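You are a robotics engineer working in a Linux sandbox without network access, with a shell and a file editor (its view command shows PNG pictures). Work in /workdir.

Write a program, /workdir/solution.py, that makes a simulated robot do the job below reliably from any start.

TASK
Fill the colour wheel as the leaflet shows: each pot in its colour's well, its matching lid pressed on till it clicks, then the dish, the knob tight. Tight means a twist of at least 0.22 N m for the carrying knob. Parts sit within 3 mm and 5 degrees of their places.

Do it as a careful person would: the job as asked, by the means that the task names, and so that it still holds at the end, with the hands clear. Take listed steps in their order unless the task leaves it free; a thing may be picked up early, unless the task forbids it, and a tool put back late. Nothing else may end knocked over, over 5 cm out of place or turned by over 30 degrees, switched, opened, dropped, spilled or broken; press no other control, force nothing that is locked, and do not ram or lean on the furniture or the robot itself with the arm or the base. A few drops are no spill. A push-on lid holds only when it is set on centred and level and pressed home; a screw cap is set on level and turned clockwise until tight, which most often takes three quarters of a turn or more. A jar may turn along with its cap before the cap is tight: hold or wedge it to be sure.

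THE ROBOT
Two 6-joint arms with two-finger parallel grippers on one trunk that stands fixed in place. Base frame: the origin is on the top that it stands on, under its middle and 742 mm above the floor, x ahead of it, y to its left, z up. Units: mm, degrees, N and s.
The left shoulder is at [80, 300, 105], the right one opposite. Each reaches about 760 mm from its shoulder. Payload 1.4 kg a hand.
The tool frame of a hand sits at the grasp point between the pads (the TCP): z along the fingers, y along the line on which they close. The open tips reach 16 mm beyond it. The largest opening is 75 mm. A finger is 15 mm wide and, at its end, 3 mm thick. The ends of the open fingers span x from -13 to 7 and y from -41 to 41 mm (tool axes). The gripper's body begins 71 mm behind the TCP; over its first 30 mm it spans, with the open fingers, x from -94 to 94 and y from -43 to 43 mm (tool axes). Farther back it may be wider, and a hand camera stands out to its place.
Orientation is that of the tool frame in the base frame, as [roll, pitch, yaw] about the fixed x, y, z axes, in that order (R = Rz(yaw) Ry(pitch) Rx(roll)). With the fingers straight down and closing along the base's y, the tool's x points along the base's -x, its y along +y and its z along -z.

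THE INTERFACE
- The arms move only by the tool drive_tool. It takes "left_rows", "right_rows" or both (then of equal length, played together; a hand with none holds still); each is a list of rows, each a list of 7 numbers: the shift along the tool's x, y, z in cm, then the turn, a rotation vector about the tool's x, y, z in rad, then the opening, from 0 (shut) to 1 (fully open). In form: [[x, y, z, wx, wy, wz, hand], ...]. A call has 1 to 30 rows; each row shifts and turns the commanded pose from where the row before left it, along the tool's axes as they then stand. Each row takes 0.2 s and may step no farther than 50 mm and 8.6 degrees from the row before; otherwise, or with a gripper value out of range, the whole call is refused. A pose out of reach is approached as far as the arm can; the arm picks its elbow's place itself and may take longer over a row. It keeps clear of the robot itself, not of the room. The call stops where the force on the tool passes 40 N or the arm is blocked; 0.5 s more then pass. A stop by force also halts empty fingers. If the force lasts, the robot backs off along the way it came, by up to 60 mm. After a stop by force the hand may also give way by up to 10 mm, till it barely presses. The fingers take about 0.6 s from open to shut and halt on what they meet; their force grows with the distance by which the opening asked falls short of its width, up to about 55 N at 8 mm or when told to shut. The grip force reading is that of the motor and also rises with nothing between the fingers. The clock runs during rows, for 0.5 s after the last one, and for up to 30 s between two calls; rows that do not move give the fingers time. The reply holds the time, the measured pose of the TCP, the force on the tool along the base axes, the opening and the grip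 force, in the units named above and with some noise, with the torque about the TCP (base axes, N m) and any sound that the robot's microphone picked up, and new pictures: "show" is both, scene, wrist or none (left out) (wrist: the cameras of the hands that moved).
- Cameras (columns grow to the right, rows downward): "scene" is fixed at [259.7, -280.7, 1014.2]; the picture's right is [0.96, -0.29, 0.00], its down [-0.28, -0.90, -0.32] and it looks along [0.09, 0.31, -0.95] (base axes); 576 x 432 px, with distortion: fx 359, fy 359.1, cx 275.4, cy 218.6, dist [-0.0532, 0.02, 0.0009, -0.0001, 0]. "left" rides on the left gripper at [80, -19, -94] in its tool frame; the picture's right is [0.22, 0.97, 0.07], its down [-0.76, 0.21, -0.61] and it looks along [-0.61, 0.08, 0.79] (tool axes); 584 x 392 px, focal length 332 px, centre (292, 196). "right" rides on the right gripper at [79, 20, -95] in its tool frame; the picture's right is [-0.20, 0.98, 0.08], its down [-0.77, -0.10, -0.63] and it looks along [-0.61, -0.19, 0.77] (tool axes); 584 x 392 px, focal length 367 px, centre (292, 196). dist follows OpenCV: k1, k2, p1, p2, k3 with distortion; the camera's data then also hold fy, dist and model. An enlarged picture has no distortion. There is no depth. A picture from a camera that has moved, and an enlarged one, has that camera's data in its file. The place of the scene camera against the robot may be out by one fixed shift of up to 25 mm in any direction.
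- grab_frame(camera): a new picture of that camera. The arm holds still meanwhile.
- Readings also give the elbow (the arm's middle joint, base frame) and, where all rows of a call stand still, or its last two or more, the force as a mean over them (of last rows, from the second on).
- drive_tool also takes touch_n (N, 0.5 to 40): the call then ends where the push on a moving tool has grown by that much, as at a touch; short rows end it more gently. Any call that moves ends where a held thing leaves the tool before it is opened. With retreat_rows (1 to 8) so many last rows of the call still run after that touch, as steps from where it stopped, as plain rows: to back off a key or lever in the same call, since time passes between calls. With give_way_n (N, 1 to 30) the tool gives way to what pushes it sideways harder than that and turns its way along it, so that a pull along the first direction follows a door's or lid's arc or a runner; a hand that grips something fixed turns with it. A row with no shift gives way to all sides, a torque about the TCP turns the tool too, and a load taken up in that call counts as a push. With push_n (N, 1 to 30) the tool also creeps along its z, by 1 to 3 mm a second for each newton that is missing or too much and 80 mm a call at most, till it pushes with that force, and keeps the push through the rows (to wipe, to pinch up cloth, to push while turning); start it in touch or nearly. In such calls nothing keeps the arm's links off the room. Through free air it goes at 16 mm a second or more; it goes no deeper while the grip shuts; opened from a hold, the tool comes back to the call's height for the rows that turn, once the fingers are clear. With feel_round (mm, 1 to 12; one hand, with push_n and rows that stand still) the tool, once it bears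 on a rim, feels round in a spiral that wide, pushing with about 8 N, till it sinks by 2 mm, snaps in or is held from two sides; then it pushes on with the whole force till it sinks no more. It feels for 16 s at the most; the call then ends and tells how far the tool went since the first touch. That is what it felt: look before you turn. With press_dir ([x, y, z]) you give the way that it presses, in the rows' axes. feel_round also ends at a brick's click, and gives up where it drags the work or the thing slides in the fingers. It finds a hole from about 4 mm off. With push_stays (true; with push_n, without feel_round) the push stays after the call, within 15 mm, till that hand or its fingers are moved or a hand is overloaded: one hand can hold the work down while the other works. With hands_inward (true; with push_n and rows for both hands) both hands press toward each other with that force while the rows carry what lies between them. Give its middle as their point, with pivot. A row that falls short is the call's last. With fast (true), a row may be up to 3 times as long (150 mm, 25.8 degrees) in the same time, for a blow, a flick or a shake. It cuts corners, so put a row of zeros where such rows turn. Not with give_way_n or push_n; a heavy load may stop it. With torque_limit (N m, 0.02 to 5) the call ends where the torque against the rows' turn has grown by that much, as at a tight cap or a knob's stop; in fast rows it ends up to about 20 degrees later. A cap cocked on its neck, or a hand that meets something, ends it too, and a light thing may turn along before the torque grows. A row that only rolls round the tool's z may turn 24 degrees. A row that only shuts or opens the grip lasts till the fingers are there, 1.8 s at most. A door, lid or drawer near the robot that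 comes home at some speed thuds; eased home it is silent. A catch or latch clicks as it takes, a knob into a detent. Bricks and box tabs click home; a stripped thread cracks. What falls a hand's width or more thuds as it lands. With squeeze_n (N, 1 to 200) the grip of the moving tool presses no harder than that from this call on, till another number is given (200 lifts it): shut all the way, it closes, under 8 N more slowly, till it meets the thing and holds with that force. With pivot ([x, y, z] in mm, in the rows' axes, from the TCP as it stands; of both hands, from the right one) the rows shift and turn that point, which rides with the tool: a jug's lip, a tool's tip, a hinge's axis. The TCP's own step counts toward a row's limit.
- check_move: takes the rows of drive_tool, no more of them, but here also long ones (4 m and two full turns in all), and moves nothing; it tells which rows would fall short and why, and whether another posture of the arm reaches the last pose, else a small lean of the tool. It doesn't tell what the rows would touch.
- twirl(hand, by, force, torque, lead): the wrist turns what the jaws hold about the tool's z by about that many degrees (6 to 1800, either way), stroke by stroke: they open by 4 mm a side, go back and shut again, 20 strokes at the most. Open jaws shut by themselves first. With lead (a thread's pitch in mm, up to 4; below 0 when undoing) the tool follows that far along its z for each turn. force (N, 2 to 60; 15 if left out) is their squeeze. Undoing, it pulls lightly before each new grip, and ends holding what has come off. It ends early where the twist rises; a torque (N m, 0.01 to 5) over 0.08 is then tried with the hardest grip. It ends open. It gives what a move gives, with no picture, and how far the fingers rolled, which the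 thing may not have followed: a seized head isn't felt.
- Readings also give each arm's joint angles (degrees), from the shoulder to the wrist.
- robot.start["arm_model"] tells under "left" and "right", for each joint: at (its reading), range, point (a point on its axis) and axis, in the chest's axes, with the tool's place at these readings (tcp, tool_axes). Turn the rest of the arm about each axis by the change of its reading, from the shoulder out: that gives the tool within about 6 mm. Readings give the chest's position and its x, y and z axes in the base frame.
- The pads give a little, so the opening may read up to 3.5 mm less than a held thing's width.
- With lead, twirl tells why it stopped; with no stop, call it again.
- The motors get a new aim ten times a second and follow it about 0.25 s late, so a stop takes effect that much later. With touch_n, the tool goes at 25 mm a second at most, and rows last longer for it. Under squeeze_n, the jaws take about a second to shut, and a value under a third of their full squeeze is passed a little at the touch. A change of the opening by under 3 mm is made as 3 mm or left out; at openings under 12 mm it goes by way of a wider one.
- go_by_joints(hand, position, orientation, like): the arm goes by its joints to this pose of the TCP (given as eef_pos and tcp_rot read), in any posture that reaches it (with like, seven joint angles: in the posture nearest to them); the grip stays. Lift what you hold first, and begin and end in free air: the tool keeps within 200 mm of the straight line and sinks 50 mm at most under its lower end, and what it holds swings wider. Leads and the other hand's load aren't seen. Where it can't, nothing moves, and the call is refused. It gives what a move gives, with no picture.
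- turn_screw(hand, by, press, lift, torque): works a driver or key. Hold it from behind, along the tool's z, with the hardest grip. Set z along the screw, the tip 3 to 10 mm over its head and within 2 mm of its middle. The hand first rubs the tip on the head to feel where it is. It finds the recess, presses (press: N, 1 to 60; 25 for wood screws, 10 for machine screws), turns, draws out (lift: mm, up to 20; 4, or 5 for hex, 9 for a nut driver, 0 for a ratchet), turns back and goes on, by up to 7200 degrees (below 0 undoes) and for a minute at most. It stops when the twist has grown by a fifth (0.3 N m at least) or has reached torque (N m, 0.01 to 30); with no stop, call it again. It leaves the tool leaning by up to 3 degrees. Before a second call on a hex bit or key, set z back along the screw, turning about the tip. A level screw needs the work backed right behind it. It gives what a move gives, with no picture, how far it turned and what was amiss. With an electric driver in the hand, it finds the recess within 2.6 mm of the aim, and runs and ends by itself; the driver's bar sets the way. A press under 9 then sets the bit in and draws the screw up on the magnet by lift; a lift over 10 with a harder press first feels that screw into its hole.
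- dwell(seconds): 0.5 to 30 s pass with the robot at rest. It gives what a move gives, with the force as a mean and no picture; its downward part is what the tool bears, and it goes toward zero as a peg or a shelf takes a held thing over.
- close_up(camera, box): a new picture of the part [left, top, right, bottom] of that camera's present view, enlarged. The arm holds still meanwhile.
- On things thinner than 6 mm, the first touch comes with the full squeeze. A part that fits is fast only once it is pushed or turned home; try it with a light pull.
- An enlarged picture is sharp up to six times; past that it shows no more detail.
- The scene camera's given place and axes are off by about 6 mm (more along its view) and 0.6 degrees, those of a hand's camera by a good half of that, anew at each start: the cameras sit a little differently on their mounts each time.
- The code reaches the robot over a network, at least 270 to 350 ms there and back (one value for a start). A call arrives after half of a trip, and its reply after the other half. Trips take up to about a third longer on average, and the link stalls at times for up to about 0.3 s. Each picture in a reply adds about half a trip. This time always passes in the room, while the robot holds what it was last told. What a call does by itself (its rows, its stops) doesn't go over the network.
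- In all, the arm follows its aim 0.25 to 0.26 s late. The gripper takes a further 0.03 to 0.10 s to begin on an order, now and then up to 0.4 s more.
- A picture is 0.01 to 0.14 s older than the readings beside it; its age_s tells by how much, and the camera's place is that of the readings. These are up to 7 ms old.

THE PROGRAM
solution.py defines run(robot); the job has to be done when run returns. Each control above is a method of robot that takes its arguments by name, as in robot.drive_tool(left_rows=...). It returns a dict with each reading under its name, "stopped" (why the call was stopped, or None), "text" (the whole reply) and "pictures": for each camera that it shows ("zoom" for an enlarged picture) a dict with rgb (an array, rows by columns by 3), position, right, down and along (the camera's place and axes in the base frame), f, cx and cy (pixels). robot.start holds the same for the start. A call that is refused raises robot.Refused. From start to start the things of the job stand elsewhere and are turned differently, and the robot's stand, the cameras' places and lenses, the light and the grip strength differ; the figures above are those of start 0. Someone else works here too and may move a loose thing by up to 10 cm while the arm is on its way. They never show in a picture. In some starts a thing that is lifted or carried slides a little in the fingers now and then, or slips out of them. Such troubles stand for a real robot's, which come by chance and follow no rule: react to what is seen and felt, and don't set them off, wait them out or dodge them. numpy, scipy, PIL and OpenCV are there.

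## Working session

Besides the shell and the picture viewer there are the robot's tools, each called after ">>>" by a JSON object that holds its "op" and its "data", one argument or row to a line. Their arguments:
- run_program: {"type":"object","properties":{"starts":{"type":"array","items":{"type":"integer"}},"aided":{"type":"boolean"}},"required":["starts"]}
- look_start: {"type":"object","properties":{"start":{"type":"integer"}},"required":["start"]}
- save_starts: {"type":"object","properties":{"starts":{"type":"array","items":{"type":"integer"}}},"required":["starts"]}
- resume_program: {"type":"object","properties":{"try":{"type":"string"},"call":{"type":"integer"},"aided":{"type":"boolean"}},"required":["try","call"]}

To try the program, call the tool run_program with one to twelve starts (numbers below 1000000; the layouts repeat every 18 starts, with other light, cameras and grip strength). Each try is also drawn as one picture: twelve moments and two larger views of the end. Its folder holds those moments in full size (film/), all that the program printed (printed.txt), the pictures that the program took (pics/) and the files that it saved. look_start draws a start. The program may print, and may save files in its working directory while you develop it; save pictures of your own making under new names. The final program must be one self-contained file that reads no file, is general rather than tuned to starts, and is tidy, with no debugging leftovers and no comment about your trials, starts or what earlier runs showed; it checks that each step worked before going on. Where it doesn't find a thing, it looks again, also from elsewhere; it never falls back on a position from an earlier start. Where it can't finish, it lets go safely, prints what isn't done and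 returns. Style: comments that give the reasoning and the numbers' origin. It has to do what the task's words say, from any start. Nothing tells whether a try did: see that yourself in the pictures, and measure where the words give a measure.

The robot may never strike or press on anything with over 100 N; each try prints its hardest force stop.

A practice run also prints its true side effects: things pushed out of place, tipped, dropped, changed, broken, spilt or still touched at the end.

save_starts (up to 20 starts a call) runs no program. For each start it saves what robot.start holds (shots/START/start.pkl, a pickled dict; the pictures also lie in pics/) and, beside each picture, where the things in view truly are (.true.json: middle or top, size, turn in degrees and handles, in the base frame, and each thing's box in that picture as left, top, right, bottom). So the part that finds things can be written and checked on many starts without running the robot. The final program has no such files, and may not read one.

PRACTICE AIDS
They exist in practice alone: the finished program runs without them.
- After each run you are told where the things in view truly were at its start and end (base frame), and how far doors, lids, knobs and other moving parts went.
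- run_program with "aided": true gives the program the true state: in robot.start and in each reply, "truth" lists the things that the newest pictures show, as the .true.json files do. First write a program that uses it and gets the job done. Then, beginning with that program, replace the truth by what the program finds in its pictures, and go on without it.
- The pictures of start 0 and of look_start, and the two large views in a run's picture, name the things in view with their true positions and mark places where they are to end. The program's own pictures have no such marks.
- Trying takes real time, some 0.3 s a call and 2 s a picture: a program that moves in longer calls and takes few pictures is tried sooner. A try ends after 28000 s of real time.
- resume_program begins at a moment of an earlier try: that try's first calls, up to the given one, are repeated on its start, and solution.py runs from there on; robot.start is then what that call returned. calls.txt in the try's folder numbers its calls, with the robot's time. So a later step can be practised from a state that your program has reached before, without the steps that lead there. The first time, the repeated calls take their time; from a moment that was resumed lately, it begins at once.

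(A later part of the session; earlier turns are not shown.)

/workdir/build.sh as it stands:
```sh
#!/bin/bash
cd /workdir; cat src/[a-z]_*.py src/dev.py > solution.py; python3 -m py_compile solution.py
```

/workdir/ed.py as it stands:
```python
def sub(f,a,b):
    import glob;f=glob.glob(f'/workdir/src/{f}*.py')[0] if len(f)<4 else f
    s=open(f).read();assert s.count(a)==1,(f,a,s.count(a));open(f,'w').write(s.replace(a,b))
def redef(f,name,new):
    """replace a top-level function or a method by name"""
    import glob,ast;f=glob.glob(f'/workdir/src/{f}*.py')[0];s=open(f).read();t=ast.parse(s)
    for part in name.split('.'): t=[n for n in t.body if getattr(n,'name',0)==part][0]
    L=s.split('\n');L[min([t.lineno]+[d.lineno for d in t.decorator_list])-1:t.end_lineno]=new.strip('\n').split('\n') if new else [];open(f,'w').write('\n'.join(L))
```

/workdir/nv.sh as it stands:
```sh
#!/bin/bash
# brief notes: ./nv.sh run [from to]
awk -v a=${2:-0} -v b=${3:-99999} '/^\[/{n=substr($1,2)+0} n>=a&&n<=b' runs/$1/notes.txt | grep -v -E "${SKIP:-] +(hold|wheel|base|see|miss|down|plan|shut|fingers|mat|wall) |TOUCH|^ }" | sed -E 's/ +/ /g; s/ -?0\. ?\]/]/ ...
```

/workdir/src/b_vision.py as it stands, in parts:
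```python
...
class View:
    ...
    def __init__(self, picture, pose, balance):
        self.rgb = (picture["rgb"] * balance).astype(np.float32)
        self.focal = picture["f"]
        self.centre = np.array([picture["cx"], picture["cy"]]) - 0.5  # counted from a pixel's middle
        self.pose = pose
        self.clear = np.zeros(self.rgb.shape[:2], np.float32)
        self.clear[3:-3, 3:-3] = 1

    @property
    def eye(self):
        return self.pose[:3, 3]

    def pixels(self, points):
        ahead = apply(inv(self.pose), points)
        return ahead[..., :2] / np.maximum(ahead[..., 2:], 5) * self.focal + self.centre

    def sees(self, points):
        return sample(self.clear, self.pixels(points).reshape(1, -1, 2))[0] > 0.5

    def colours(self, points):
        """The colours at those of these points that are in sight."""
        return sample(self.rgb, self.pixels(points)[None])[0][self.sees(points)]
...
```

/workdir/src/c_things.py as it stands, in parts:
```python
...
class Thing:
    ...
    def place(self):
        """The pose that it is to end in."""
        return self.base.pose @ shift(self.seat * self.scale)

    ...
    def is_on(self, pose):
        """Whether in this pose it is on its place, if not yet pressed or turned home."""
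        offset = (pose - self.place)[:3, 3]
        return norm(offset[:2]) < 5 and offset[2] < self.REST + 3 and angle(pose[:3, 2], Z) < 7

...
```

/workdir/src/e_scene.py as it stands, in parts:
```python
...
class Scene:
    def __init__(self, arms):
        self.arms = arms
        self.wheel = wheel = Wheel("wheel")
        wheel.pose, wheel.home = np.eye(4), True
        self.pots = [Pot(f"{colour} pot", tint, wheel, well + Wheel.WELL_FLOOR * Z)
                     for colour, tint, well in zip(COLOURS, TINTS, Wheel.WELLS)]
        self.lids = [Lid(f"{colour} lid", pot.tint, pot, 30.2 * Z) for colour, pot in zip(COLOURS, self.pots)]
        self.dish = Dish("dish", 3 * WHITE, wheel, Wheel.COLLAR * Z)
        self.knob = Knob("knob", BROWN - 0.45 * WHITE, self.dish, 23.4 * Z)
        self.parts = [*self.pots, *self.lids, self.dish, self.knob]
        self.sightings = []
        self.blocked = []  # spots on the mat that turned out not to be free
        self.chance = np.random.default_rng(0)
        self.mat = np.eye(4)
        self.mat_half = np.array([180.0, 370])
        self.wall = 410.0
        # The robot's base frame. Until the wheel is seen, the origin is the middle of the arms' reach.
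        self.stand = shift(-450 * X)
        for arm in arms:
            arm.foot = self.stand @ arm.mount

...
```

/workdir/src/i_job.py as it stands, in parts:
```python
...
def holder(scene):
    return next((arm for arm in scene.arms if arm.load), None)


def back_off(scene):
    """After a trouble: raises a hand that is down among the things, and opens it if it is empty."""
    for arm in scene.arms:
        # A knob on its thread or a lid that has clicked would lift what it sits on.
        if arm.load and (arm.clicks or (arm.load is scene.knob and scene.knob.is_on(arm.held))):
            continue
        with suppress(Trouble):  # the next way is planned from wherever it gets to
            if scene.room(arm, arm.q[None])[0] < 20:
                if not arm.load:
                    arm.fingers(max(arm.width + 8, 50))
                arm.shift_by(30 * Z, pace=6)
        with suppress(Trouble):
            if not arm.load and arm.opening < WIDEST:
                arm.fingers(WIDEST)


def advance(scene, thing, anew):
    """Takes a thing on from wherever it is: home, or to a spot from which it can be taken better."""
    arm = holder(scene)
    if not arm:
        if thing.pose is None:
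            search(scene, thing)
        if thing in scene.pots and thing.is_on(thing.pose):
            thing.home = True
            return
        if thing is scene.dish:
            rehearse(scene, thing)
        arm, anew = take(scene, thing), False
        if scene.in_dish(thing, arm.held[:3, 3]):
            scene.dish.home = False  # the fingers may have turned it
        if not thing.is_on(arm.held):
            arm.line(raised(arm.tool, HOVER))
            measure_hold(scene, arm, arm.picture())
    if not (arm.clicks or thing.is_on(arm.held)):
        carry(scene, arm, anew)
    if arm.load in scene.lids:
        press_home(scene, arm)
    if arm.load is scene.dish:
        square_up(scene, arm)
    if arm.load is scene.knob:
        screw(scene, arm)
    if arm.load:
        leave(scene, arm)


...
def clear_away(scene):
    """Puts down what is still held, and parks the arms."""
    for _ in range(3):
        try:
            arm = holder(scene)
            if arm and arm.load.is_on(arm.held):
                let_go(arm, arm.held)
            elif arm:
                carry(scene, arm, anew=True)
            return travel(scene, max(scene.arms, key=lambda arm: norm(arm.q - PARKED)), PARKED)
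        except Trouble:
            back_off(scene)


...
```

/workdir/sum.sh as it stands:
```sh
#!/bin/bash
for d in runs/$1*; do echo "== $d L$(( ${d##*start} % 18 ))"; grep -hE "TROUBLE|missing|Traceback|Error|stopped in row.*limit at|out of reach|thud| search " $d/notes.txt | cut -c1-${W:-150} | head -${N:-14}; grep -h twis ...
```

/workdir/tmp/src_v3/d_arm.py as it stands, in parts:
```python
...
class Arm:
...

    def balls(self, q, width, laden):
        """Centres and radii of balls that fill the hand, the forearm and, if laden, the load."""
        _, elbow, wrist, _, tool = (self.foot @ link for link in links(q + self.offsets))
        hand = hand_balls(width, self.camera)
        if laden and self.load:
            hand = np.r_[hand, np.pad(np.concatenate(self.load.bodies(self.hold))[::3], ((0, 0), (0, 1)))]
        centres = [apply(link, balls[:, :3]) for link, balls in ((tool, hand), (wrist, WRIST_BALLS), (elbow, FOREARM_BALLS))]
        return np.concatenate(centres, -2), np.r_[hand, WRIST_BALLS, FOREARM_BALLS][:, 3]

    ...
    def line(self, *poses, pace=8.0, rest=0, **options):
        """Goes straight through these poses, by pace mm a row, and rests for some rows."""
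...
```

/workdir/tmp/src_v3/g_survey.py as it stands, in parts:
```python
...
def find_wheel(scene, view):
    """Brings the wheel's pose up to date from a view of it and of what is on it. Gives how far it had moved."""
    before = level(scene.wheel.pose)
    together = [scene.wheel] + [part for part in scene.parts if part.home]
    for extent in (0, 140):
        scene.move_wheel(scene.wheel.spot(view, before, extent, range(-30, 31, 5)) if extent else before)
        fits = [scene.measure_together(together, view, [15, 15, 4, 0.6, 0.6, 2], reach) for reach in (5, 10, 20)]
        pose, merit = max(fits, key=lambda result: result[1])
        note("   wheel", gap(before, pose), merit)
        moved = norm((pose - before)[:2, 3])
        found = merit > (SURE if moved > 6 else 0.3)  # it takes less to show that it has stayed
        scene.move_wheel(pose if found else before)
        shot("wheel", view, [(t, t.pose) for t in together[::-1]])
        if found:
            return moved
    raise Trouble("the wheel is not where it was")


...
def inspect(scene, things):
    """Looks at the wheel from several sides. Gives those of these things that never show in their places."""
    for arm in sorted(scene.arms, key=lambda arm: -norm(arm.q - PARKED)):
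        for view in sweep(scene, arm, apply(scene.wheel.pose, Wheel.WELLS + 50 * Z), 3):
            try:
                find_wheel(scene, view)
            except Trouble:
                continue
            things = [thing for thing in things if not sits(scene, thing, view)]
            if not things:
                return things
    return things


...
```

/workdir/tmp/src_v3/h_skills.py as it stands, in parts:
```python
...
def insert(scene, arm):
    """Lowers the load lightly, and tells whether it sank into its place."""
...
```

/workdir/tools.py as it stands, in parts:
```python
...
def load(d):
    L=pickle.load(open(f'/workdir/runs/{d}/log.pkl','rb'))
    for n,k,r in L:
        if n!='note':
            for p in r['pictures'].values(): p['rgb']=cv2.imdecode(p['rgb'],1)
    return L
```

>>> {"op": "resume_program", "data": {
  "try": "061_start248",
  "call": 500
}}

```text
start 248: the program ran to its end; ended at 1883 s after 213 calls; force stops 0; side effects: none; picture: runs/064_start248/film.png
truly, at the start (base frame, mm): red paint pot middle [267.0, 316.0, 18.0], turned -71.0 degrees; orange paint pot middle [259.0, 207.0, 18.0], turned -114.0 degrees; yellow paint pot middle [581.0, 317.0, 24.0], turned -17.0 degrees; green paint pot middle [474.0, 376.0, 24.0], turned -119.0 degrees; teal paint pot middle [320.0, 189.0, 24.0], turned -17.0 degrees; blue paint pot middle [526.0, -172.0, 24.0], turned 178.0 degrees; purple paint pot middle [468.0, 167.0, 24.0], turned -179.0 degrees; pink paint pot middle [350.0, 399.0, 24.0], turned -169.0 degrees; mixing dish middle [534.0, -302.0, 17.0], turned 62.0 degrees; red pot lid middle [445.0, -191.0, 12.0], turned -60.0 degrees; orange pot lid middle [374.0, -264.0, 12.0], turned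 113.0 degrees; yellow pot lid middle [349.0, -179.0, 12.0], turned -149.0 degrees; green pot lid middle [277.0, -30.0, 12.0], turned -83.0 degrees; teal pot lid middle [326.0, -310.0, 12.0], turned -9.0 degrees; purple pot lid middle [266.0, 141.0, 8.0], turned 99.0 degrees; pink pot lid middle [268.0, -346.0, 12.0], turned -82.0 degrees
truly, at the end (base frame, mm): orange paint pot middle [507.0, -39.0, 39.0], turned 154.0 degrees; yellow paint pot middle [450.0, -60.0, 39.0], turned -57.0 degrees; green paint pot middle [396.0, -35.0, 39.0], turned -159.0 degrees; teal paint pot middle [375.0, 20.0, 39.0], turned -37.0 degrees; blue paint pot middle [401.0, 74.0, 39.0], turned -141.0 degrees; purple paint pot middle [456.0, 95.0, 39.0], turned -149.0 degrees; mixing dish middle [453.0, 17.0, 83.0], turned 88.0 degrees; red pot lid middle [531.0, 15.0, 56.0], turned -31.0 degrees; orange pot lid middle [507.0, -39.0, 56.0], turned 133.0 degrees; yellow pot lid middle [450.0, -60.0, 56.0], turned -137.0 degrees; green pot lid middle [396.0, -35.0, 56.0], turned -113.0 degrees; teal pot lid middle [375.0, 20.0, 56.0], turned 39.0 degrees; blue pot lid middle [401.0, 74.0, 56.0], turned -122.0 degrees; purple pot lid middle [456.0, 95.0, 56.0], turned 66.0 degrees; carrying knob middle [453.0, 17.0, 107.0], turned 111.0 degrees
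the knob slipped out
Trying again, as the wheel is not where it was.
Trying again, as the wheel is not where it was.
Trying again, as the wheel is not where it was.
Trying again, as the wheel is not where it was.
Trying again, as the wheel is not where it was.
Trying again, as the wheel is not where it was.
[]
```

```bash
cd /workdir && SKIP="] +(hold|route|base|twist|shut|down)" ./nv.sh 064_start248 20 135 | cut -c1-130 | sed 's/np.float64//g' | head -70
```

```text
[20 1348s] wheel [ 0.3 0.1 -0.1 0.5 -0.3 -0.2] 0.69
[20 1348s] check knob [-0.9 1.7 0.5 1.3 0.4] -2.55 1.8
[27 1372s] search knob 3 ((0.7407216494845361), array([ 25.8, -35.1, 77.4]), (26.237797247522348))
[27 1372s] plan knob cost 33.43 direct inf stops 91
[29 1390s] see knob 0.74 [-0.1 -0.1 -2.4] at [ 25.7 -35.2 75. ] tilt 25.6
[29 1390s] plan knob cost 34.75 direct inf stops 91
[29 1390s] take knob right [ 29. 15. 113. -3. 13. 11.] pitch 59.49 lean 0.0 tilt 25.6
[38 1412s] plan knob held cost 27.62 direct inf stops 91
[38 1412s] put knob [-138.7 253.8 4. ] [ 64. 51. 64. 19. -8. -25.]
[41 1429s] set down [-0.2 -4.8] [-1.1 -1.8 5. ]
[44 1435s] plan dish cost 3.25 direct 3.25 stops 1
[48 1449s] wheel [ 0. 0. 0. -0. 0.] 0.0
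[48 1449s] wheel [130.7 148.9 -6. 0. 0.1 18.8] 0.05
[48 1449s] TROUBLE the wheel is not where it was
[48 1449s] plan dish cost 1.44 direct 1.44 stops 1
[50 1453s] wheel [ 0.5 1.3 -0.1 0. 0.] 0.07
[50 1453s] wheel [138.2 140.4 -2.7 0.2 0.4 29.4] 0.08
[50 1453s] TROUBLE the wheel is not where it was
[50 1453s] plan dish cost 1.37 direct 1.37 stops 1
[52 1457s] wheel [ 0. 0. -0. 0. -0.] 0.0
[52 1457s] wheel [137. 143.4 -1.8 0.2 0.1 26.5] 0.07
[52 1457s] TROUBLE the wheel is not where it was
[52 1457s] plan dish cost 1.32 direct 1.32 stops 1
[54 1460s] wheel [-0. 0. 0. 0. -0.] 0.0
[54 1460s] wheel [140. 143.1 -1.8 0.4 0.3 26.9] 0.08
[54 1460s] TROUBLE the wheel is not where it was
[54 1460s] plan dish cost 1.32 direct 1.32 stops 1
[56 1464s] wheel [ 1.3 1.6 0.2 0. -0.] 0.12
[56 1464s] wheel [129.6 142.2 2. 0. -0.1 26. ] 0.06
[56 1464s] TROUBLE the wheel is not where it was
[56 1464s] plan dish cost 1.31 direct 1.31 stops 1
[58 1467s] wheel [ 0.1 0.5 0. -0. -0.] 0.07
[58 1467s] wheel [144.9 148. -2.7 0. -0.1 21.9] 0.08
[58 1467s] TROUBLE the wheel is not where it was
[58 1467s] plan dish cost 1.3 direct 1.3 stops 1
[60 1471s] wheel [-1.5 0.5 0.9 -0. -0.] 0.33
[60 1471s] plan dish cost 1.39 direct 1.39 stops 1
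[62 1474s] plan dish cost 1.37 direct 1.37 stops 1
[62 1474s] take dish left [-36. 25. 83. 38. 2. 2.] pitch 34.12 lean 0.0 tilt 0.39
[73 1492s] wheel [ 1.4 -0. 1.4 -0.2 -0.2] 0.7
[73 1492s] check dish [-0.2 0.1 -0. -0.1 -0.1] 0.53 0.16
[75 1495s] wheel [-0.2 -0. 1.1 -0.2 -0.1 0.2] 0.68
[75 1495s] ribs -0.0
[75 1495s] plan knob cost 21.4 direct 21.4 stops 91
[77 1508s] see knob 0.78 [-0.6 2.2 0.7] at [-139.5 251.1 0.7] tilt 0.07
[77 1508s] plan knob cost 20.46 direct 20.46 stops 91
[77 1508s] take knob left [ -7. -12. 138. 29. 2. 3.] pitch 25.93 lean 0.0 tilt 0.07
[82 1525s] plan knob held cost 20.18 direct 20.18 stops 91
[82 1525s] put knob final [-36. 34. 63. 57. 1. 2.]
[84 1539s] wheel [-0.8 -1.2 1.2 0.3 0.3 -0.4] 0.81
[85 1542s] wheel [-0.1 0.1 2.3 -0. 0.1 0.2] 0.8
[85 1542s] levelled [-3.1 1.4 -5.3 1.2 1.6]
[86 1543s] wheel [ 0.5 0.3 1.5 0.1 0.1 -0.1] 0.8
[86 1543s] poised 0 [-1.3 -0.2 10. 0.3 1.5] [-1.7 0.7]
[87 1548s] set on [-3.2 -0.5 6.4 -0. 1.6] [-6.1 4. 6.2]
[88 1550s] pulled 2.23 [-3.4 -0.1 8.6 0.1 2.2] [-5.9 3.3 -4.9]
[89 1552s] pulled 1.93 [-3.4 0.8 8.3 0.2 2.2] [-1.9 0.2 -6.9]
[91 1556s] stroke -13.36 [-5.4 2.7 -3.4] 0.06 33.2 wheel -0.26
[93 1561s] wheel [-0. 0.5 1.3 0.5 -0.1 0.1] 0.74
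[97 1570s] stroke -78.98 [-4.1 2.5 1.5] 0.06 33.5 wheel -0.15
[99 1576s] wheel [ 0.4 0. 1.6 0.4 -0.2] 0.72
[103 1585s] stroke -89.33 [-4.2 1.1 0.2] 0.1 32.9 wheel -0.15
[105 1591s] wheel [-0.2 0.4 1.5 0.5 -0.2 0.2] 0.74
[108 1599s] stroke -88.57 [-3.7 1.4 0.1] 0.05 32.9 wheel 0.03
[110 1605s] wheel [ 0.2 0. 1.1 0.5 -0.4] 0.72
[114 1614s] stroke -89.25 [-3.9 3.3 0.4] 0.07 32.7 wheel 0.03
[116 1620s] wheel [-0. 0.1 1.1 0.4 -0.4] 0.72
[119 1628s] stroke -93.95 [-4.9 2.3 -1. ] 0.06 32.7 wheel 0.01
[121 1634s] wheel [ 0.2 -0.1 1.2 0.5 -0.4 0.1] 0.69
[126 1646s] stroke -99.45 [-5.9 2.2 -2.1] 0.07 33.2 wheel 0.16
```

```bash
cd /workdir && cat runs/04[4-9]*/printed.txt runs/05[0-367]*/printed.txt runs/061*/printed.txt | grep -E "Trying|Stopped" | sed -E 's/(red|orange|yellow|green|teal|blue|purple|pink) //; s/Not done.*//' | sort | uniq -c | sort -rn; grep -l -E "wheel (is not|has been)" runs/0[45]*/printed.txt runs/061*/printed.txt
```

```text
     36 Trying again, as the lid slipped out.
     19 Trying again, as the pot is not where it was.
     17 Trying again, as the pot slipped out.
     10 Trying again, as the fingers missed the knob.
     10 Trying again, as a pose is out of reach.
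      9 Trying again, as the lid did not go in.
      9 Trying again, as the knob slipped out.
      8 Trying again, as the lid is out of the hands' reach.
      8 Trying again, as the lid did not click.
      6 Trying again, as the robot was in its own way.
      6 Trying again, as the lid is not where it was.
      5 Trying again, as the knob is not where it was.
      5 Trying again, as the fingers met something on the way down to the pot.
      5 Trying again, as the fingers met something on the way down to the lid.
      5 Trying again, as the dish did not go in.
      4 Trying again, as the knob is out of the hands' reach.
      4 Trying again, as the fingers missed the lid.
      4 Trying again, as the dish slipped out.
      3 Stopped, as the lid could not be put in its place. 
      2 Trying again, as there is no free way for the arm.
      2 Trying again, as the wheel is not where it was.
      2 Trying again, as the lid could not be made out.
      2 Trying again, as the fingers missed the pot.
      2 Stopped, as the knob could not be put in its place. 
      1 Trying again, as the pot was not found.
      1 Trying again, as the pot could not be made out.
      1 Trying again, as the lid was not found.
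      1 Stopped, as the wheel was not found. 
      1 Stopped, as the robot was in its own way. 
runs/045_start183/printed.txt
runs/049_start206/printed.txt
```

```bash
cd /workdir && cat > tmp/e9.py <<'E'
import sys;sys.path.insert(0,'/workdir')
from ed import *
sub('i_','''        if thing is scene.dish:
            rehearse''','''        if thing is scene.dish and not thing.is_on(thing.pose):
            rehearse''')
sub('i_','''    arm = holder(scene)
    if not arm:
''','''    arm = holder(scene)
    if scene.wheel_missing and not (arm and arm.seated):
        inspect(scene, [])
    if not arm:
''')
sub('i_','''        if not thing.is_on(arm.held):
            arm.line(raised''','''        if not arm.seated:
            arm.line(raised''')
sub('i_','''    if not (arm.clicks or thing.is_on(arm.held)):
''','''    if not arm.seated:
''')
sub('i_','''        if arm.load and (arm.clicks or (arm.load is scene.knob and scene.knob.is_on(arm.held))):
''','''        if arm.load and (arm.clicks or (arm.load is scene.knob and arm.seated)):
''')
sub('i_','''            if arm and arm.load.is_on(arm.held):
''','''            if arm and arm.seated:
''')
sub('d_','''    def balls(self''','''    @property
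    def seated(self):
        """Whether its load has got to its place."""
        return self.clicks or self.load.is_on(self.held)

    def balls(self''')
sub('e_','''        self.sightings = []
''','''        self.sightings = []
        self.wheel_missing = False  # whether the last look for it failed
''')
sub('g_','''        if found:
            return moved
''','''        scene.wheel_missing = not found
        if found:
            return moved
''')
sub('g_','''"""Looks at the wheel from several sides. Gives''','''"""Finds the wheel anew, from several sides if need be. Gives''')
E
python3 tmp/e9.py; ./build.sh
```

```text
(no output)
```

>>> {"op": "run_program", "data": {
  "starts": [249,250,251,252,253,254,255,256,257]
}}

```text
start 249: the program ran to its end; ended at 1588 s after 635 calls; force stops 0; side effects: none; picture: runs/065_start249/film.png
truly, at the start (base frame, mm): red paint pot middle [616.0, 145.0, 28.0], turned 68.0 degrees; orange paint pot middle [310.0, 65.0, 28.0], turned -81.0 degrees; yellow paint pot middle [497.0, 363.0, 28.0], turned -10.0 degrees; green paint pot middle [361.0, 249.0, 28.0], turned 48.0 degrees; teal paint pot middle [455.0, 292.0, 28.0], turned 153.0 degrees; blue paint pot middle [498.0, 213.0, 28.0], turned 159.0 degrees; purple paint pot middle [523.0, 272.0, 28.0], turned -173.0 degrees; pink paint pot middle [300.0, 189.0, 28.0], turned 159.0 degrees; mixing dish middle [602.0, -232.0, 21.0], turned -164.0 degrees; red pot lid middle [354.0, -252.0, 16.0], turned 172.0 degrees; yellow pot lid middle [616.0, -39.0, 16.0], turned 40.0 degrees; teal pot lid middle [437.0, -275.0, 16.0], turned 73.0 degrees; blue pot lid middle [455.0, -192.0, 16.0], turned -175.0 degrees; purple pot lid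 middle [357.0, -321.0, 16.0], turned -141.0 degrees; pink pot lid middle [352.0, -161.0, 16.0], turned 111.0 degrees; carrying knob middle [448.0, -342.0, 12.0], turned 115.0 degrees
truly, at the end (base frame, mm): orange paint pot middle [530.0, 11.0, 44.0], turned -103.0 degrees; yellow paint pot middle [475.0, -20.0, 44.0], turned -51.0 degrees; green paint pot middle [414.0, -3.0, 44.0], turned 19.0 degrees; teal paint pot middle [383.0, 52.0, 44.0], turned 92.0 degrees; blue paint pot middle [399.0, 112.0, 44.0], turned 98.0 degrees; purple paint pot middle [455.0, 144.0, 44.0], turned -156.0 degrees; mixing dish middle [465.0, 62.0, 90.0], turned -128.0 degrees; red pot lid middle [547.0, 71.0, 62.0], turned -165.0 degrees; orange pot lid middle [530.0, 11.0, 62.0], turned 121.0 degrees; yellow pot lid middle [475.0, -20.0, 62.0], turned 41.0 degrees; green pot lid middle [414.0, -3.0, 62.0], turned -156.0 degrees; teal pot lid middle [383.0, 52.0, 62.0], turned 115.0 degrees; blue pot lid middle [399.0, 112.0, 62.0], turned -130.0 degrees; purple pot lid middle [455.0, 144.0, 62.0], turned -104.0 degrees; carrying knob middle [464.0, 61.0, 116.0], turned -161.0 degrees
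The colour wheel is filled and its knob is tight.

start 250: the program ran to its end; ended at 1681 s after 633 calls; force stops 0; side effects: none; picture: runs/065_start250/film.png
truly, at the start (base frame, mm): red paint pot middle [247.0, 283.0, 14.0], turned -59.0 degrees; orange paint pot middle [635.0, -17.0, 25.0], turned 42.0 degrees; yellow paint pot middle [603.0, 271.0, 25.0], turned -173.0 degrees; green paint pot middle [240.0, 355.0, 19.0], turned 97.0 degrees; teal paint pot middle [365.0, 291.0, 25.0], turned 61.0 degrees; blue paint pot middle [347.0, 370.0, 25.0], turned 163.0 degrees; purple paint pot middle [303.0, 152.0, 25.0], turned 57.0 degrees; pink paint pot middle [437.0, 399.0, 25.0], turned 62.0 degrees; mixing dish middle [568.0, -267.0, 19.0], turned 18.0 degrees; red pot lid middle [346.0, -261.0, 13.0], turned 171.0 degrees; orange pot lid middle [407.0, -338.0, 13.0], turned 16.0 degrees; yellow pot lid middle [299.0, 14.0, 13.0], turned -110.0 degrees; green pot lid middle [311.0, 58.0, 13.0], turned -36.0 degrees; teal pot lid middle [464.0, -220.0, 13.0], turned -103.0 degrees; blue pot lid middle [477.0, -319.0, 13.0], turned -171.0 degrees; purple pot lid middle [343.0, -100.0, 13.0], turned 5.0 degrees
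truly, at the end (base frame, mm): yellow paint pot middle [481.0, -37.0, 41.0], turned 166.0 degrees; green paint pot middle [422.0, -19.0, 41.0], turned -16.0 degrees; teal paint pot middle [392.0, 35.0, 41.0], turned 21.0 degrees; blue paint pot middle [410.0, 94.0, 41.0], turned 113.0 degrees; purple paint pot middle [464.0, 122.0, 41.0], turned 67.0 degrees; mixing dish middle [471.0, 43.0, 86.0], turned 49.0 degrees; red pot lid middle [551.0, 50.0, 59.0], turned 161.0 degrees; orange pot lid middle [535.0, -7.0, 59.0], turned 56.0 degrees; yellow pot lid middle [481.0, -37.0, 59.0], turned -131.0 degrees; green pot lid middle [422.0, -19.0, 59.0], turned -16.0 degrees; teal pot lid middle [392.0, 35.0, 59.0], turned -72.0 degrees; blue pot lid middle [410.0, 94.0, 59.0], turned -123.0 degrees; purple pot lid middle [464.0, 122.0, 59.0], turned 4.0 degrees; pink pot lid middle [522.0, 105.0, 59.0], turned 128.0 degrees; carrying knob middle [472.0, 43.0, 112.0], turned 90.0 degrees
The colour wheel is filled and its knob is tight.

start 251: the program ran to its end; ended at 1558 s after 598 calls; force stops 0; side effects: none; picture: runs/065_start251/film.png
truly, at the start (base frame, mm): red paint pot middle [603.0, 131.0, 28.0], turned 55.0 degrees; orange paint pot middle [497.0, 412.0, 28.0], turned -110.0 degrees; yellow paint pot middle [549.0, 302.0, 28.0], turned -37.0 degrees; green paint pot middle [584.0, -15.0, 28.0], turned 102.0 degrees; teal paint pot middle [293.0, 228.0, 28.0], turned -107.0 degrees; blue paint pot middle [313.0, 310.0, 28.0], turned -125.0 degrees; purple paint pot middle [229.0, 464.0, 16.0], turned -131.0 degrees; pink paint pot middle [480.0, 266.0, 28.0], turned 95.0 degrees; mixing dish middle [623.0, -186.0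, 21.0], turned 129.0 degrees; red pot lid middle [413.0, -182.0, 16.0], turned 144.0 degrees; orange pot lid middle [366.0, -251.0, 16.0], turned -16.0 degrees; yellow pot lid middle [478.0, -130.0, 16.0], turned 1.0 degrees; green pot lid middle [374.0, -115.0, 16.0], turned 165.0 degrees; teal pot lid middle [277.0, 64.0, 16.0], turned 46.0 degrees; blue pot lid middle [309.0, 13.0, 16.0], turned -99.0 degrees; purple pot lid middle [352.0, -187.0, 16.0], turned 147.0 degrees
truly, at the end (base frame, mm): red paint pot middle [526.0, 121.0, 43.0], turned 29.0 degrees; orange paint pot middle [515.0, 62.0, 43.0], turned -131.0 degrees; yellow paint pot middle [465.0, 26.0, 43.0], turned -49.0 degrees; green paint pot middle [405.0, 36.0, 43.0], turned 113.0 degrees; teal paint pot middle [369.0, 86.0, 43.0], turned -127.0 degrees; blue paint pot middle [379.0, 146.0, 43.0], turned -144.0 degrees; purple paint pot middle [429.0, 182.0, 43.0], turned 116.0 degrees; pink paint pot middle [490.0, 172.0, 43.0], turned 113.0 degrees; mixing dish middle [447.0, 104.0, 89.0], turned 146.0 degrees; red pot lid middle [526.0, 121.0, 62.0], turned 143.0 degrees; orange pot lid middle [515.0, 62.0, 62.0], turned 16.0 degrees; yellow pot lid middle [465.0, 26.0, 62.0], turned 42.0 degrees; green pot lid middle [405.0, 36.0, 62.0], turned 175.0 degrees; teal pot lid middle [369.0, 86.0, 62.0], turned 25.0 degrees; blue pot lid middle [379.0, 146.0, 62.0], turned -120.0 degrees; purple pot lid middle [429.0, 182.0, 62.0], turned -173.0 degrees
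The colour wheel is filled and its knob is tight.

start 252: the program ran to its end; ended at 1609 s after 603 calls; force stops 0; side effects: none; picture: runs/065_start252/film.png
truly, at the start (base frame, mm): red paint pot middle [316.0, 421.0, 28.0], turned 111.0 degrees; orange paint pot middle [560.0, -34.0, 28.0], turned 131.0 degrees; yellow paint pot middle [565.0, 414.0, 28.0], turned -124.0 degrees; green paint pot middle [234.0, 264.0, 23.0], turned -141.0 degrees; teal paint pot middle [381.0, 430.0, 28.0], turned 18.0 degrees; blue paint pot middle [400.0, 296.0, 28.0], turned 40.0 degrees; purple paint pot middle [206.0, 370.0, 22.0], turned -53.0 degrees; pink paint pot middle [285.0, 99.0, 28.0], turned -50.0 degrees; mixing dish middle [593.0, -210.0, 21.0], turned 144.0 degrees; red pot lid middle [414.0, -213.0, 16.0], turned 38.0 degrees; orange pot lid middle [444.0, -40.0, 16.0], turned 129.0 degrees; green pot lid middle [364.0, -244.0, 16.0], turned 16.0 degrees; teal pot lid middle [507.0, -45.0, 16.0], turned -4.0 degrees; blue pot lid middle [617.0, -39.0, 16.0], turned 156.0 degrees; purple pot lid middle [413.0, -116.0, 16.0], turned 138.0 degrees; pink pot lid middle [288.0, 7.0, 13.0], turned 178.0 degrees
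truly, at the end (base frame, mm): red paint pot middle [548.0, 127.0, 44.0], turned 51.0 degrees; orange paint pot middle [535.0, 66.0, 44.0], turned 131.0 degrees; yellow paint pot middle [483.0, 32.0, 44.0], turned -164.0 degrees; green paint pot middle [422.0, 45.0, 44.0], turned 125.0 degrees; teal paint pot middle [388.0, 97.0, 44.0], turned -42.0 degrees; blue paint pot middle [401.0, 159.0, 44.0], turned 61.0 degrees; purple paint pot middle [453.0, 193.0, 44.0], turned 116.0 degrees; mixing dish middle [468.0, 113.0, 90.0], turned 146.0 degrees; red pot lid middle [548.0, 127.0, 62.0], turned 129.0 degrees; orange pot lid middle [535.0, 66.0, 62.0], turned 108.0 degrees; yellow pot lid middle [483.0, 32.0, 62.0], turned 75.0 degrees; green pot lid middle [422.0, 45.0, 62.0], turned 93.0 degrees; teal pot lid middle [388.0, 97.0, 62.0], turned -14.0 degrees; blue pot lid middle [401.0, 159.0, 62.0], turned -154.0 degrees; purple pot lid middle [453.0, 193.0, 62.0], turned 158.0 degrees; pink pot lid middle [514.0, 180.0, 62.0], turned -60.0 degrees
Trying again, as the green pot is not where it was.
Trying again, as the purple pot is not where it was.
The colour wheel is filled and its knob is tight.

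start 253: the program ran to its end; ended at 1599 s after 617 calls; force stops 0; side effects: none; picture: runs/065_start253/film.png
truly, at the start (base frame, mm): red paint pot middle [589.0, 294.0, 25.0], turned 54.0 degrees; orange paint pot middle [366.0, 316.0, 25.0], turned 150.0 degrees; yellow paint pot middle [515.0, 188.0, 25.0], turned 130.0 degrees; green paint pot middle [576.0, -270.0, 25.0], turned 75.0 degrees; teal paint pot middle [400.0, 237.0, 25.0], turned 177.0 degrees; blue paint pot middle [402.0, 119.0, 25.0], turned 139.0 degrees; purple paint pot middle [586.0, 228.0, 25.0], turned -68.0 degrees; pink paint pot middle [622.0, 3.0, 25.0], turned -45.0 degrees; mixing dish middle [489.0, -364.0, 18.0], turned -143.0 degrees; red pot lid middle [397.0, -268.0, 13.0], turned 177.0 degrees; orange pot lid middle [193.0, -327.0, 8.0], turned 163.0 degrees; yellow pot lid middle [306.0, 22.0, 13.0], turned 124.0 degrees; green pot lid middle [374.0, -342.0, 13.0], turned -173.0 degrees; teal pot lid middle [255.0, -154.0, 13.0], turned 112.0 degrees; blue pot lid middle [464.0, -247.0, 13.0], turned 27.0 degrees; purple pot lid middle [217.0, -412.0, 13.0], turned 4.0 degrees
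truly, at the end (base frame, mm): orange paint pot middle [502.0, -137.0, 41.0], turned 129.0 degrees; yellow paint pot middle [439.0, -148.0, 41.0], turned 78.0 degrees; green paint pot middle [388.0, -111.0, 41.0], turned 103.0 degrees; teal paint pot middle [376.0, -50.0, 41.0], turned 148.0 degrees; mixing dish middle [457.0, -67.0, 88.0], turned -103.0 degrees; red pot lid middle [537.0, -84.0, 60.0], turned -163.0 degrees; orange pot lid middle [502.0, -137.0, 60.0], turned 132.0 degrees; yellow pot lid middle [439.0, -148.0, 60.0], turned 51.0 degrees; green pot lid middle [388.0, -111.0, 60.0], turned -124.0 degrees; teal pot lid middle [376.0, -50.0, 60.0], turned 112.0 degrees; carrying knob middle [457.0, -67.0, 114.0], turned 17.0 degrees
Trying again, as a pose is out of reach.
The colour wheel is filled and its knob is tight.

start 254: the program ran to its end; ended at 1771 s after 656 calls; force stops 0; side effects: none; picture: runs/065_start254/film.png
truly, at the start (base frame, mm): red paint pot middle [329.0, -125.0, 24.0], turned 126.0 degrees; orange paint pot middle [200.0, 229.0, 24.0], turned 165.0 degrees; yellow paint pot middle [232.0, 375.0, 24.0], turned 127.0 degrees; green paint pot middle [247.0, 289.0, 24.0], turned 129.0 degrees; teal paint pot middle [333.0, 168.0, 24.0], turned 124.0 degrees; blue paint pot middle [425.0, 349.0, 24.0], turned 99.0 degrees; purple paint pot middle [318.0, 372.0, 24.0], turned 26.0 degrees; pink paint pot middle [498.0, 228.0, 24.0], turned 80.0 degrees; mixing dish middle [395.0, -319.0, 18.0], turned -166.0 degrees; red pot lid middle [248.0, -287.0, 12.0], turned -42.0 degrees; orange pot lid middle [493.0, -120.0, 12.0], turned 112.0 degrees; yellow pot lid middle [180.0, 1.0, 12.0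], turned -178.0 degrees; green pot lid middle [189.0, -92.0, 12.0], turned 14.0 degrees; teal pot lid middle [138.0, -225.0, 7.0], turned 84.0 degrees; purple pot lid middle [159.0, 114.0, 6.0], turned -65.0 degrees; pink pot lid middle [258.0, -180.0, 12.0], turned 18.0 degrees
truly, at the end (base frame, mm): yellow paint pot middle [348.0, -60.0, 39.0], turned 6.0 degrees; green paint pot middle [295.0, -33.0, 39.0], turned 58.0 degrees; teal paint pot middle [276.0, 24.0, 39.0], turned 63.0 degrees; blue paint pot middle [302.0, 77.0, 39.0], turned 49.0 degrees; purple paint pot middle [359.0, 96.0, 39.0], turned -12.0 degrees; pink paint pot middle [412.0, 70.0, 39.0], turned 101.0 degrees; mixing dish middle [353.0, 17.0, 83.0], turned -95.0 degrees; red pot lid middle [432.0, 13.0, 57.0], turned 37.0 degrees; orange pot lid middle [405.0, -40.0, 57.0], turned 173.0 degrees; yellow pot lid middle [348.0, -60.0, 57.0], turned 132.0 degrees; green pot lid middle [295.0, -33.0, 57.0], turned -15.0 degrees; teal pot lid middle [276.0, 24.0, 57.0], turned -135.0 degrees; blue pot lid middle [302.0, 77.0, 57.0], turned 66.0 degrees; purple pot lid middle [359.0, 96.0, 57.0], turned 48.0 degrees; pink pot lid middle [412.0, 70.0, 57.0], turned 48.0 degrees; carrying knob middle [354.0, 18.0, 108.0], turned 160.0 degrees
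Trying again, as the fingers missed the green lid.
The colour wheel is filled and its knob is tight.

start 255: the program ran to its end; ended at 1574 s after 608 calls; force stops 0; side effects: none; picture: runs/065_start255/film.png
truly, at the start (base frame, mm): red paint pot middle [496.0, 408.0, 28.0], turned -114.0 degrees; orange paint pot middle [280.0, 421.0, 28.0], turned -147.0 degrees; yellow paint pot middle [288.0, 181.0, 28.0], turned 122.0 degrees; green paint pot middle [234.0, 312.0, 21.0], turned -176.0 degrees; teal paint pot middle [615.0, 302.0, 28.0], turned 2.0 degrees; blue paint pot middle [462.0, 448.0, 28.0], turned 59.0 degrees; purple paint pot middle [336.0, 140.0, 28.0], turned -19.0 degrees; pink paint pot middle [657.0, -44.0, 28.0], turned -37.0 degrees; mixing dish middle [567.0, -228.0, 21.0], turned -93.0 degrees; red pot lid middle [436.0, -236.0, 16.0], turned 29.0 degrees; orange pot lid middle [332.0, -302.0, 12.0], turned 103.0 degrees; yellow pot lid middle [344.0, -219.0, 16.0], turned -19.0 degrees; green pot lid middle [416.0, -135.0, 16.0], turned 144.0 degrees; teal pot lid middle [492.0, -74.0, 16.0], turned 27.0 degrees; blue pot lid middle [336.0, -136.0, 16.0], turned 128.0 degrees; purple pot lid middle [294.0, 43.0, 16.0], turned -159.0 degrees
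truly, at the end (base frame, mm): orange paint pot middle [542.0, 37.0, 44.0], turned 132.0 degrees; yellow paint pot middle [489.0, 6.0, 44.0], turned 122.0 degrees; green paint pot middle [429.0, 21.0, 44.0], turned -8.0 degrees; teal paint pot middle [398.0, 74.0, 44.0], turned -78.0 degrees; blue paint pot middle [413.0, 134.0, 44.0], turned 50.0 degrees; purple paint pot middle [467.0, 164.0, 44.0], turned -30.0 degrees; pink paint pot middle [527.0, 149.0, 44.0], turned -7.0 degrees; mixing dish middle [477.0, 85.0, 89.0], turned -82.0 degrees; red pot lid middle [558.0, 96.0, 62.0], turned 79.0 degrees; orange pot lid middle [542.0, 37.0, 62.0], turned -156.0 degrees; yellow pot lid middle [489.0, 6.0, 62.0], turned 13.0 degrees; green pot lid middle [429.0, 21.0, 62.0], turned 165.0 degrees; teal pot lid middle [398.0, 74.0, 62.0], turned 26.0 degrees; blue pot lid middle [413.0, 134.0, 62.0], turned 157.0 degrees; purple pot lid middle [467.0, 164.0, 62.0], turned -109.0 degrees; pink pot lid middle [527.0, 149.0, 62.0], turned 141.0 degrees
The colour wheel is filled and its knob is tight.

start 256: the program ran to its end; ended at 1572 s after 582 calls; force stops 0; side effects: none; picture: runs/065_start256/film.png
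truly, at the start (base frame, mm): red paint pot middle [401.0, 325.0, 21.0], turned 160.0 degrees; orange paint pot middle [279.0, 341.0, 21.0], turned -91.0 degrees; yellow paint pot middle [520.0, 40.0, 21.0], turned 82.0 degrees; green paint pot middle [158.0, 300.0, 15.0], turned -24.0 degrees; teal paint pot middle [313.0, 259.0, 21.0], turned -118.0 degrees; blue paint pot middle [525.0, 258.0, 21.0], turned 8.0 degrees; pink paint pot middle [386.0, 507.0, 9.0], turned 62.0 degrees; mixing dish middle [518.0, -128.0, 15.0], turned 111.0 degrees; red pot lid middle [207.0, 188.0, 9.0], turned -45.0 degrees; orange pot lid middle [226.0, -283.0, 3.0], turned 97.0 degrees; yellow pot lid middle [365.0, -60.0, 9.0], turned -162.0 degrees; green pot lid middle [367.0, -212.0, 9.0], turned -80.0 degrees; teal pot lid middle [228.0, 27.0, 9.0], turned 35.0 degrees; blue pot lid middle [214.0, 128.0, 9.0], turned 149.0 degrees; purple pot lid middle [262.0, -123.0, 9.0], turned -80.0 degrees; pink pot lid middle [354.0, -122.0, 9.0], turned -69.0 degrees
truly, at the end (base frame, mm): yellow paint pot middle [393.0, 31.0, 37.0], turned 63.0 degrees; green paint pot middle [333.0, 48.0, 37.0], turned -98.0 degrees; teal paint pot middle [304.0, 102.0, 37.0], turned -167.0 degrees; blue paint pot middle [321.0, 160.0, 37.0], turned -33.0 degrees; purple paint pot middle [374.0, 189.0, 37.0], turned -159.0 degrees; mixing dish middle [383.0, 111.0, 82.0], turned 143.0 degrees; red pot lid middle [462.0, 119.0, 55.0], turned -75.0 degrees; orange pot lid middle [446.0, 62.0, 55.0], turned 55.0 degrees; yellow pot lid middle [393.0, 31.0, 55.0], turned -112.0 degrees; green pot lid middle [333.0, 48.0, 55.0], turned -40.0 degrees; teal pot lid middle [304.0, 102.0, 55.0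], turned 96.0 degrees; blue pot lid middle [321.0, 160.0, 55.0], turned 128.0 degrees; purple pot lid middle [374.0, 189.0, 55.0], turned -40.0 degrees; pink pot lid middle [433.0, 173.0, 55.0], turned -29.0 degrees; carrying knob middle [383.0, 111.0, 107.0], turned -130.0 degrees
The colour wheel is filled and its knob is tight.

start 257: the program ran to its end; ended at 1674 s after 625 calls; force stops 0; side effects: none; picture: runs/065_start257/film.png
truly, at the start (base frame, mm): red paint pot middle [343.0, 375.0, 29.0], turned 134.0 degrees; orange paint pot middle [230.0, -54.0, 18.0], turned -92.0 degrees; yellow paint pot middle [366.0, 308.0, 29.0], turned -131.0 degrees; green paint pot middle [491.0, 314.0, 29.0], turned 58.0 degrees; teal paint pot middle [493.0, 370.0, 29.0], turned 17.0 degrees; blue paint pot middle [628.0, 262.0, 29.0], turned 101.0 degrees; purple paint pot middle [278.0, 167.0, 29.0], turned 43.0 degrees; pink paint pot middle [401.0, 205.0, 29.0], turned -167.0 degrees; mixing dish middle [465.0, -192.0, 22.0], turned 126.0 degrees; red pot lid middle [356.0, -188.0, 17.0], turned 172.0 degrees; orange pot lid middle [279.0, -375.0, 13.0], turned -169.0 degrees; yellow pot lid middle [286.0, -252.0, 17.0], turned -20.0 degrees; green pot lid middle [344.0, -257.0, 17.0], turned 37.0 degrees; blue pot lid middle [527.0, -336.0, 17.0], turned -38.0 degrees; purple pot lid middle [445.0, -301.0, 17.0], turned -9.0 degrees; pink pot lid middle [301.0, -184.0, 17.0], turned -149.0 degrees
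truly, at the end (base frame, mm): orange paint pot middle [503.0, -46.0, 44.0], turned 135.0 degrees; yellow paint pot middle [448.0, -65.0, 44.0], turned 178.0 degrees; green paint pot middle [393.0, -41.0, 44.0], turned -23.0 degrees; teal paint pot middle [372.0, 15.0, 44.0], turned -58.0 degrees; blue paint pot middle [399.0, 70.0, 44.0], turned 70.0 degrees; purple paint pot middle [455.0, 90.0, 44.0], turned 42.0 degrees; pink paint pot middle [508.0, 65.0, 44.0], turned -176.0 degrees; mixing dish middle [451.0, 12.0, 88.0], turned 131.0 degrees; red pot lid middle [529.0, 9.0, 61.0], turned -158.0 degrees; orange pot lid middle [503.0, -46.0, 61.0], turned -76.0 degrees; yellow pot lid middle [448.0, -65.0, 61.0], turned 0.0 degrees; green pot lid middle [393.0, -41.0, 61.0], turned 88.0 degrees; teal pot lid middle [372.0, 15.0, 61.0], turned 139.0 degrees; blue pot lid middle [399.0, 70.0, 61.0], turned 23.0 degrees; purple pot lid middle [455.0, 90.0, 61.0], turned 31.0 degrees; pink pot lid middle [508.0, 65.0, 61.0], turned -128.0 degrees
Trying again, as the teal pot is not where it was.
The colour wheel is filled and its knob is tight.
```

```bash
cd /workdir && ./py final.py && cp solution.py final_v3.py && wc -l solution.py && grep -n "note(\|suppress\|extent > 20" solution.py | head -20 && head -60 solution.py
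```

```text
unused arg open_fingers eye
unused arg oriented view
unused arg shade view
unused arg shade pose
unused arg skin eye
unused arg skin eye
unused arg sketch eye
unused arg measure_together eye
undefined set() lines 2039 longest 146
2039 solution.py
10:from contextlib import suppress
1901:    with suppress(Trouble):  # other views follow
1943:        with suppress(Trouble):  # the next way is planned from wherever it gets to
1948:        with suppress(Trouble):
"""Fills the colour wheel: eight pots, their lids, the dish and the carrying knob.

The arms' readings are too far out for fits of a millimetre. So the program first calibrates
both arms on the wheel, and then steers each part by pictures that show it together with what
it goes onto. Each step is checked: by the grip's width, the lid's click, the knob's twist and
a look afterwards. A part that has slipped or been moved is sought and taken again.
"""

import copy
from contextlib import suppress

import cv2
import numpy as np
from scipy.ndimage import gaussian_filter1d, maximum_filter1d, minimum_filter1d
from scipy.optimize import least_squares, linear_sum_assignment
from scipy.spatial.transform import Rotation

# ---------------------------------------------------------------------------
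# Geometry. Lengths are in mm, angles in degrees, poses are 4 x 4 matrices.
# ---------------------------------------------------------------------------

X, Y, Z = np.eye(3)


class Trouble(Exception):
    """A step did not work; the caller may look again and have another go."""


def norm(v):
    return np.linalg.norm(v, axis=-1)


def unit(v):
    return v / np.maximum(norm(v), 1e-9)[..., None]


def turn(axis, degrees=1.0):
    """Pose(s) turned about an axis, whose length multiplies the angle(s)."""
    vectors = np.radians(np.asarray(degrees, float))[..., None] * axis
    T = np.zeros(vectors.shape[:-1] + (4, 4))
    T[..., :3, :3] = Rotation.from_rotvec(vectors.reshape(-1, 3)).as_matrix().reshape(vectors.shape + (3,))
    T[..., 3, 3] = 1
    return T


def shift(v):
    v = np.asarray(v, float)
    T = np.tile(np.eye(4), v.shape[:-1] + (1, 1))
    T[..., :3, 3] = v
    return T


def inv(T):
    return np.linalg.inv(T)


def apply(T, points):
    """Points carried by one pose, or a list of points by each of many poses."""
    origin = T[:3, 3] if T.ndim == 2 else T[..., None, :3, 3]
    return np.asarray(points, float) @ np.swapaxes(T[..., :3, :3], -1, -2) + origin
```

```bash
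cd /workdir && ./sum.sh 065 | head -80
```

```text
== runs/065_start249 L15
[628 1570s]   twist 0.35 34.8
pecks 23 snaps 8 setdowns 1 strokes 15 [635 1588s] cpu 136.45
== runs/065_start250 L16
[626 1662s]   twist 0.32 34.0
pecks 27 snaps 8 setdowns 0 strokes 20 [633 1681s] cpu 117.39
== runs/065_start251 L17
[591 1537s]   twist 0.35 33.9
pecks 22 snaps 8 setdowns 1 strokes 14 [598 1558s] cpu 117.51
== runs/065_start252 L0
[130 403s] TROUBLE the green pot is not where it was
[140 434s]  search green pot 3 (np.float64(0.7925), array([-194.6,  193.2,   -1.4]), np.float64(27.98069875291225))
[198 572s] TROUBLE the purple pot is not where it was
[206 592s]  search purple pot 3 (np.float64(0.6213793103448275), array([-204.2,  304. ,   -8.1]), np.float64(20.015522768906234))
[596 1591s]   twist 0.31 35.4
pecks 19 snaps 8 setdowns 1 strokes 14 [603 1609s] cpu 123.27
== runs/065_start253 L1
[611 1585s] TROUBLE a pose is out of reach
[610 1583s]   twist 0.34 35.1
pecks 17 snaps 8 setdowns 3 strokes 16 [617 1599s] cpu 134.45
== runs/065_start254 L2
[311 814s] TROUBLE the fingers missed the green lid
[648 1750s]   twist 0.37 33.1
pecks 34 snaps 8 setdowns 1 strokes 16 [656 1771s] cpu 130.97
== runs/065_start255 L3
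[601 1555s]   twist 0.32 34.1
pecks 19 snaps 8 setdowns 3 strokes 15 [608 1574s] cpu 126.73
== runs/065_start256 L4
[575 1552s]   twist 0.37 33.7
pecks 20 snaps 8 setdowns 2 strokes 14 [582 1571s] cpu 192.46
== runs/065_start257 L5
[147 429s] TROUBLE the teal pot is not where it was
[156 457s]  search teal pot 3 (np.float64(0.6875), array([-34.3, 297.6,  -0.2]), np.float64(0.351915101752273))
[618 1653s]   twist 0.35 33.9
pecks 23 snaps 8 setdowns 1 strokes 21 [625 1674s] cpu 159.41
```

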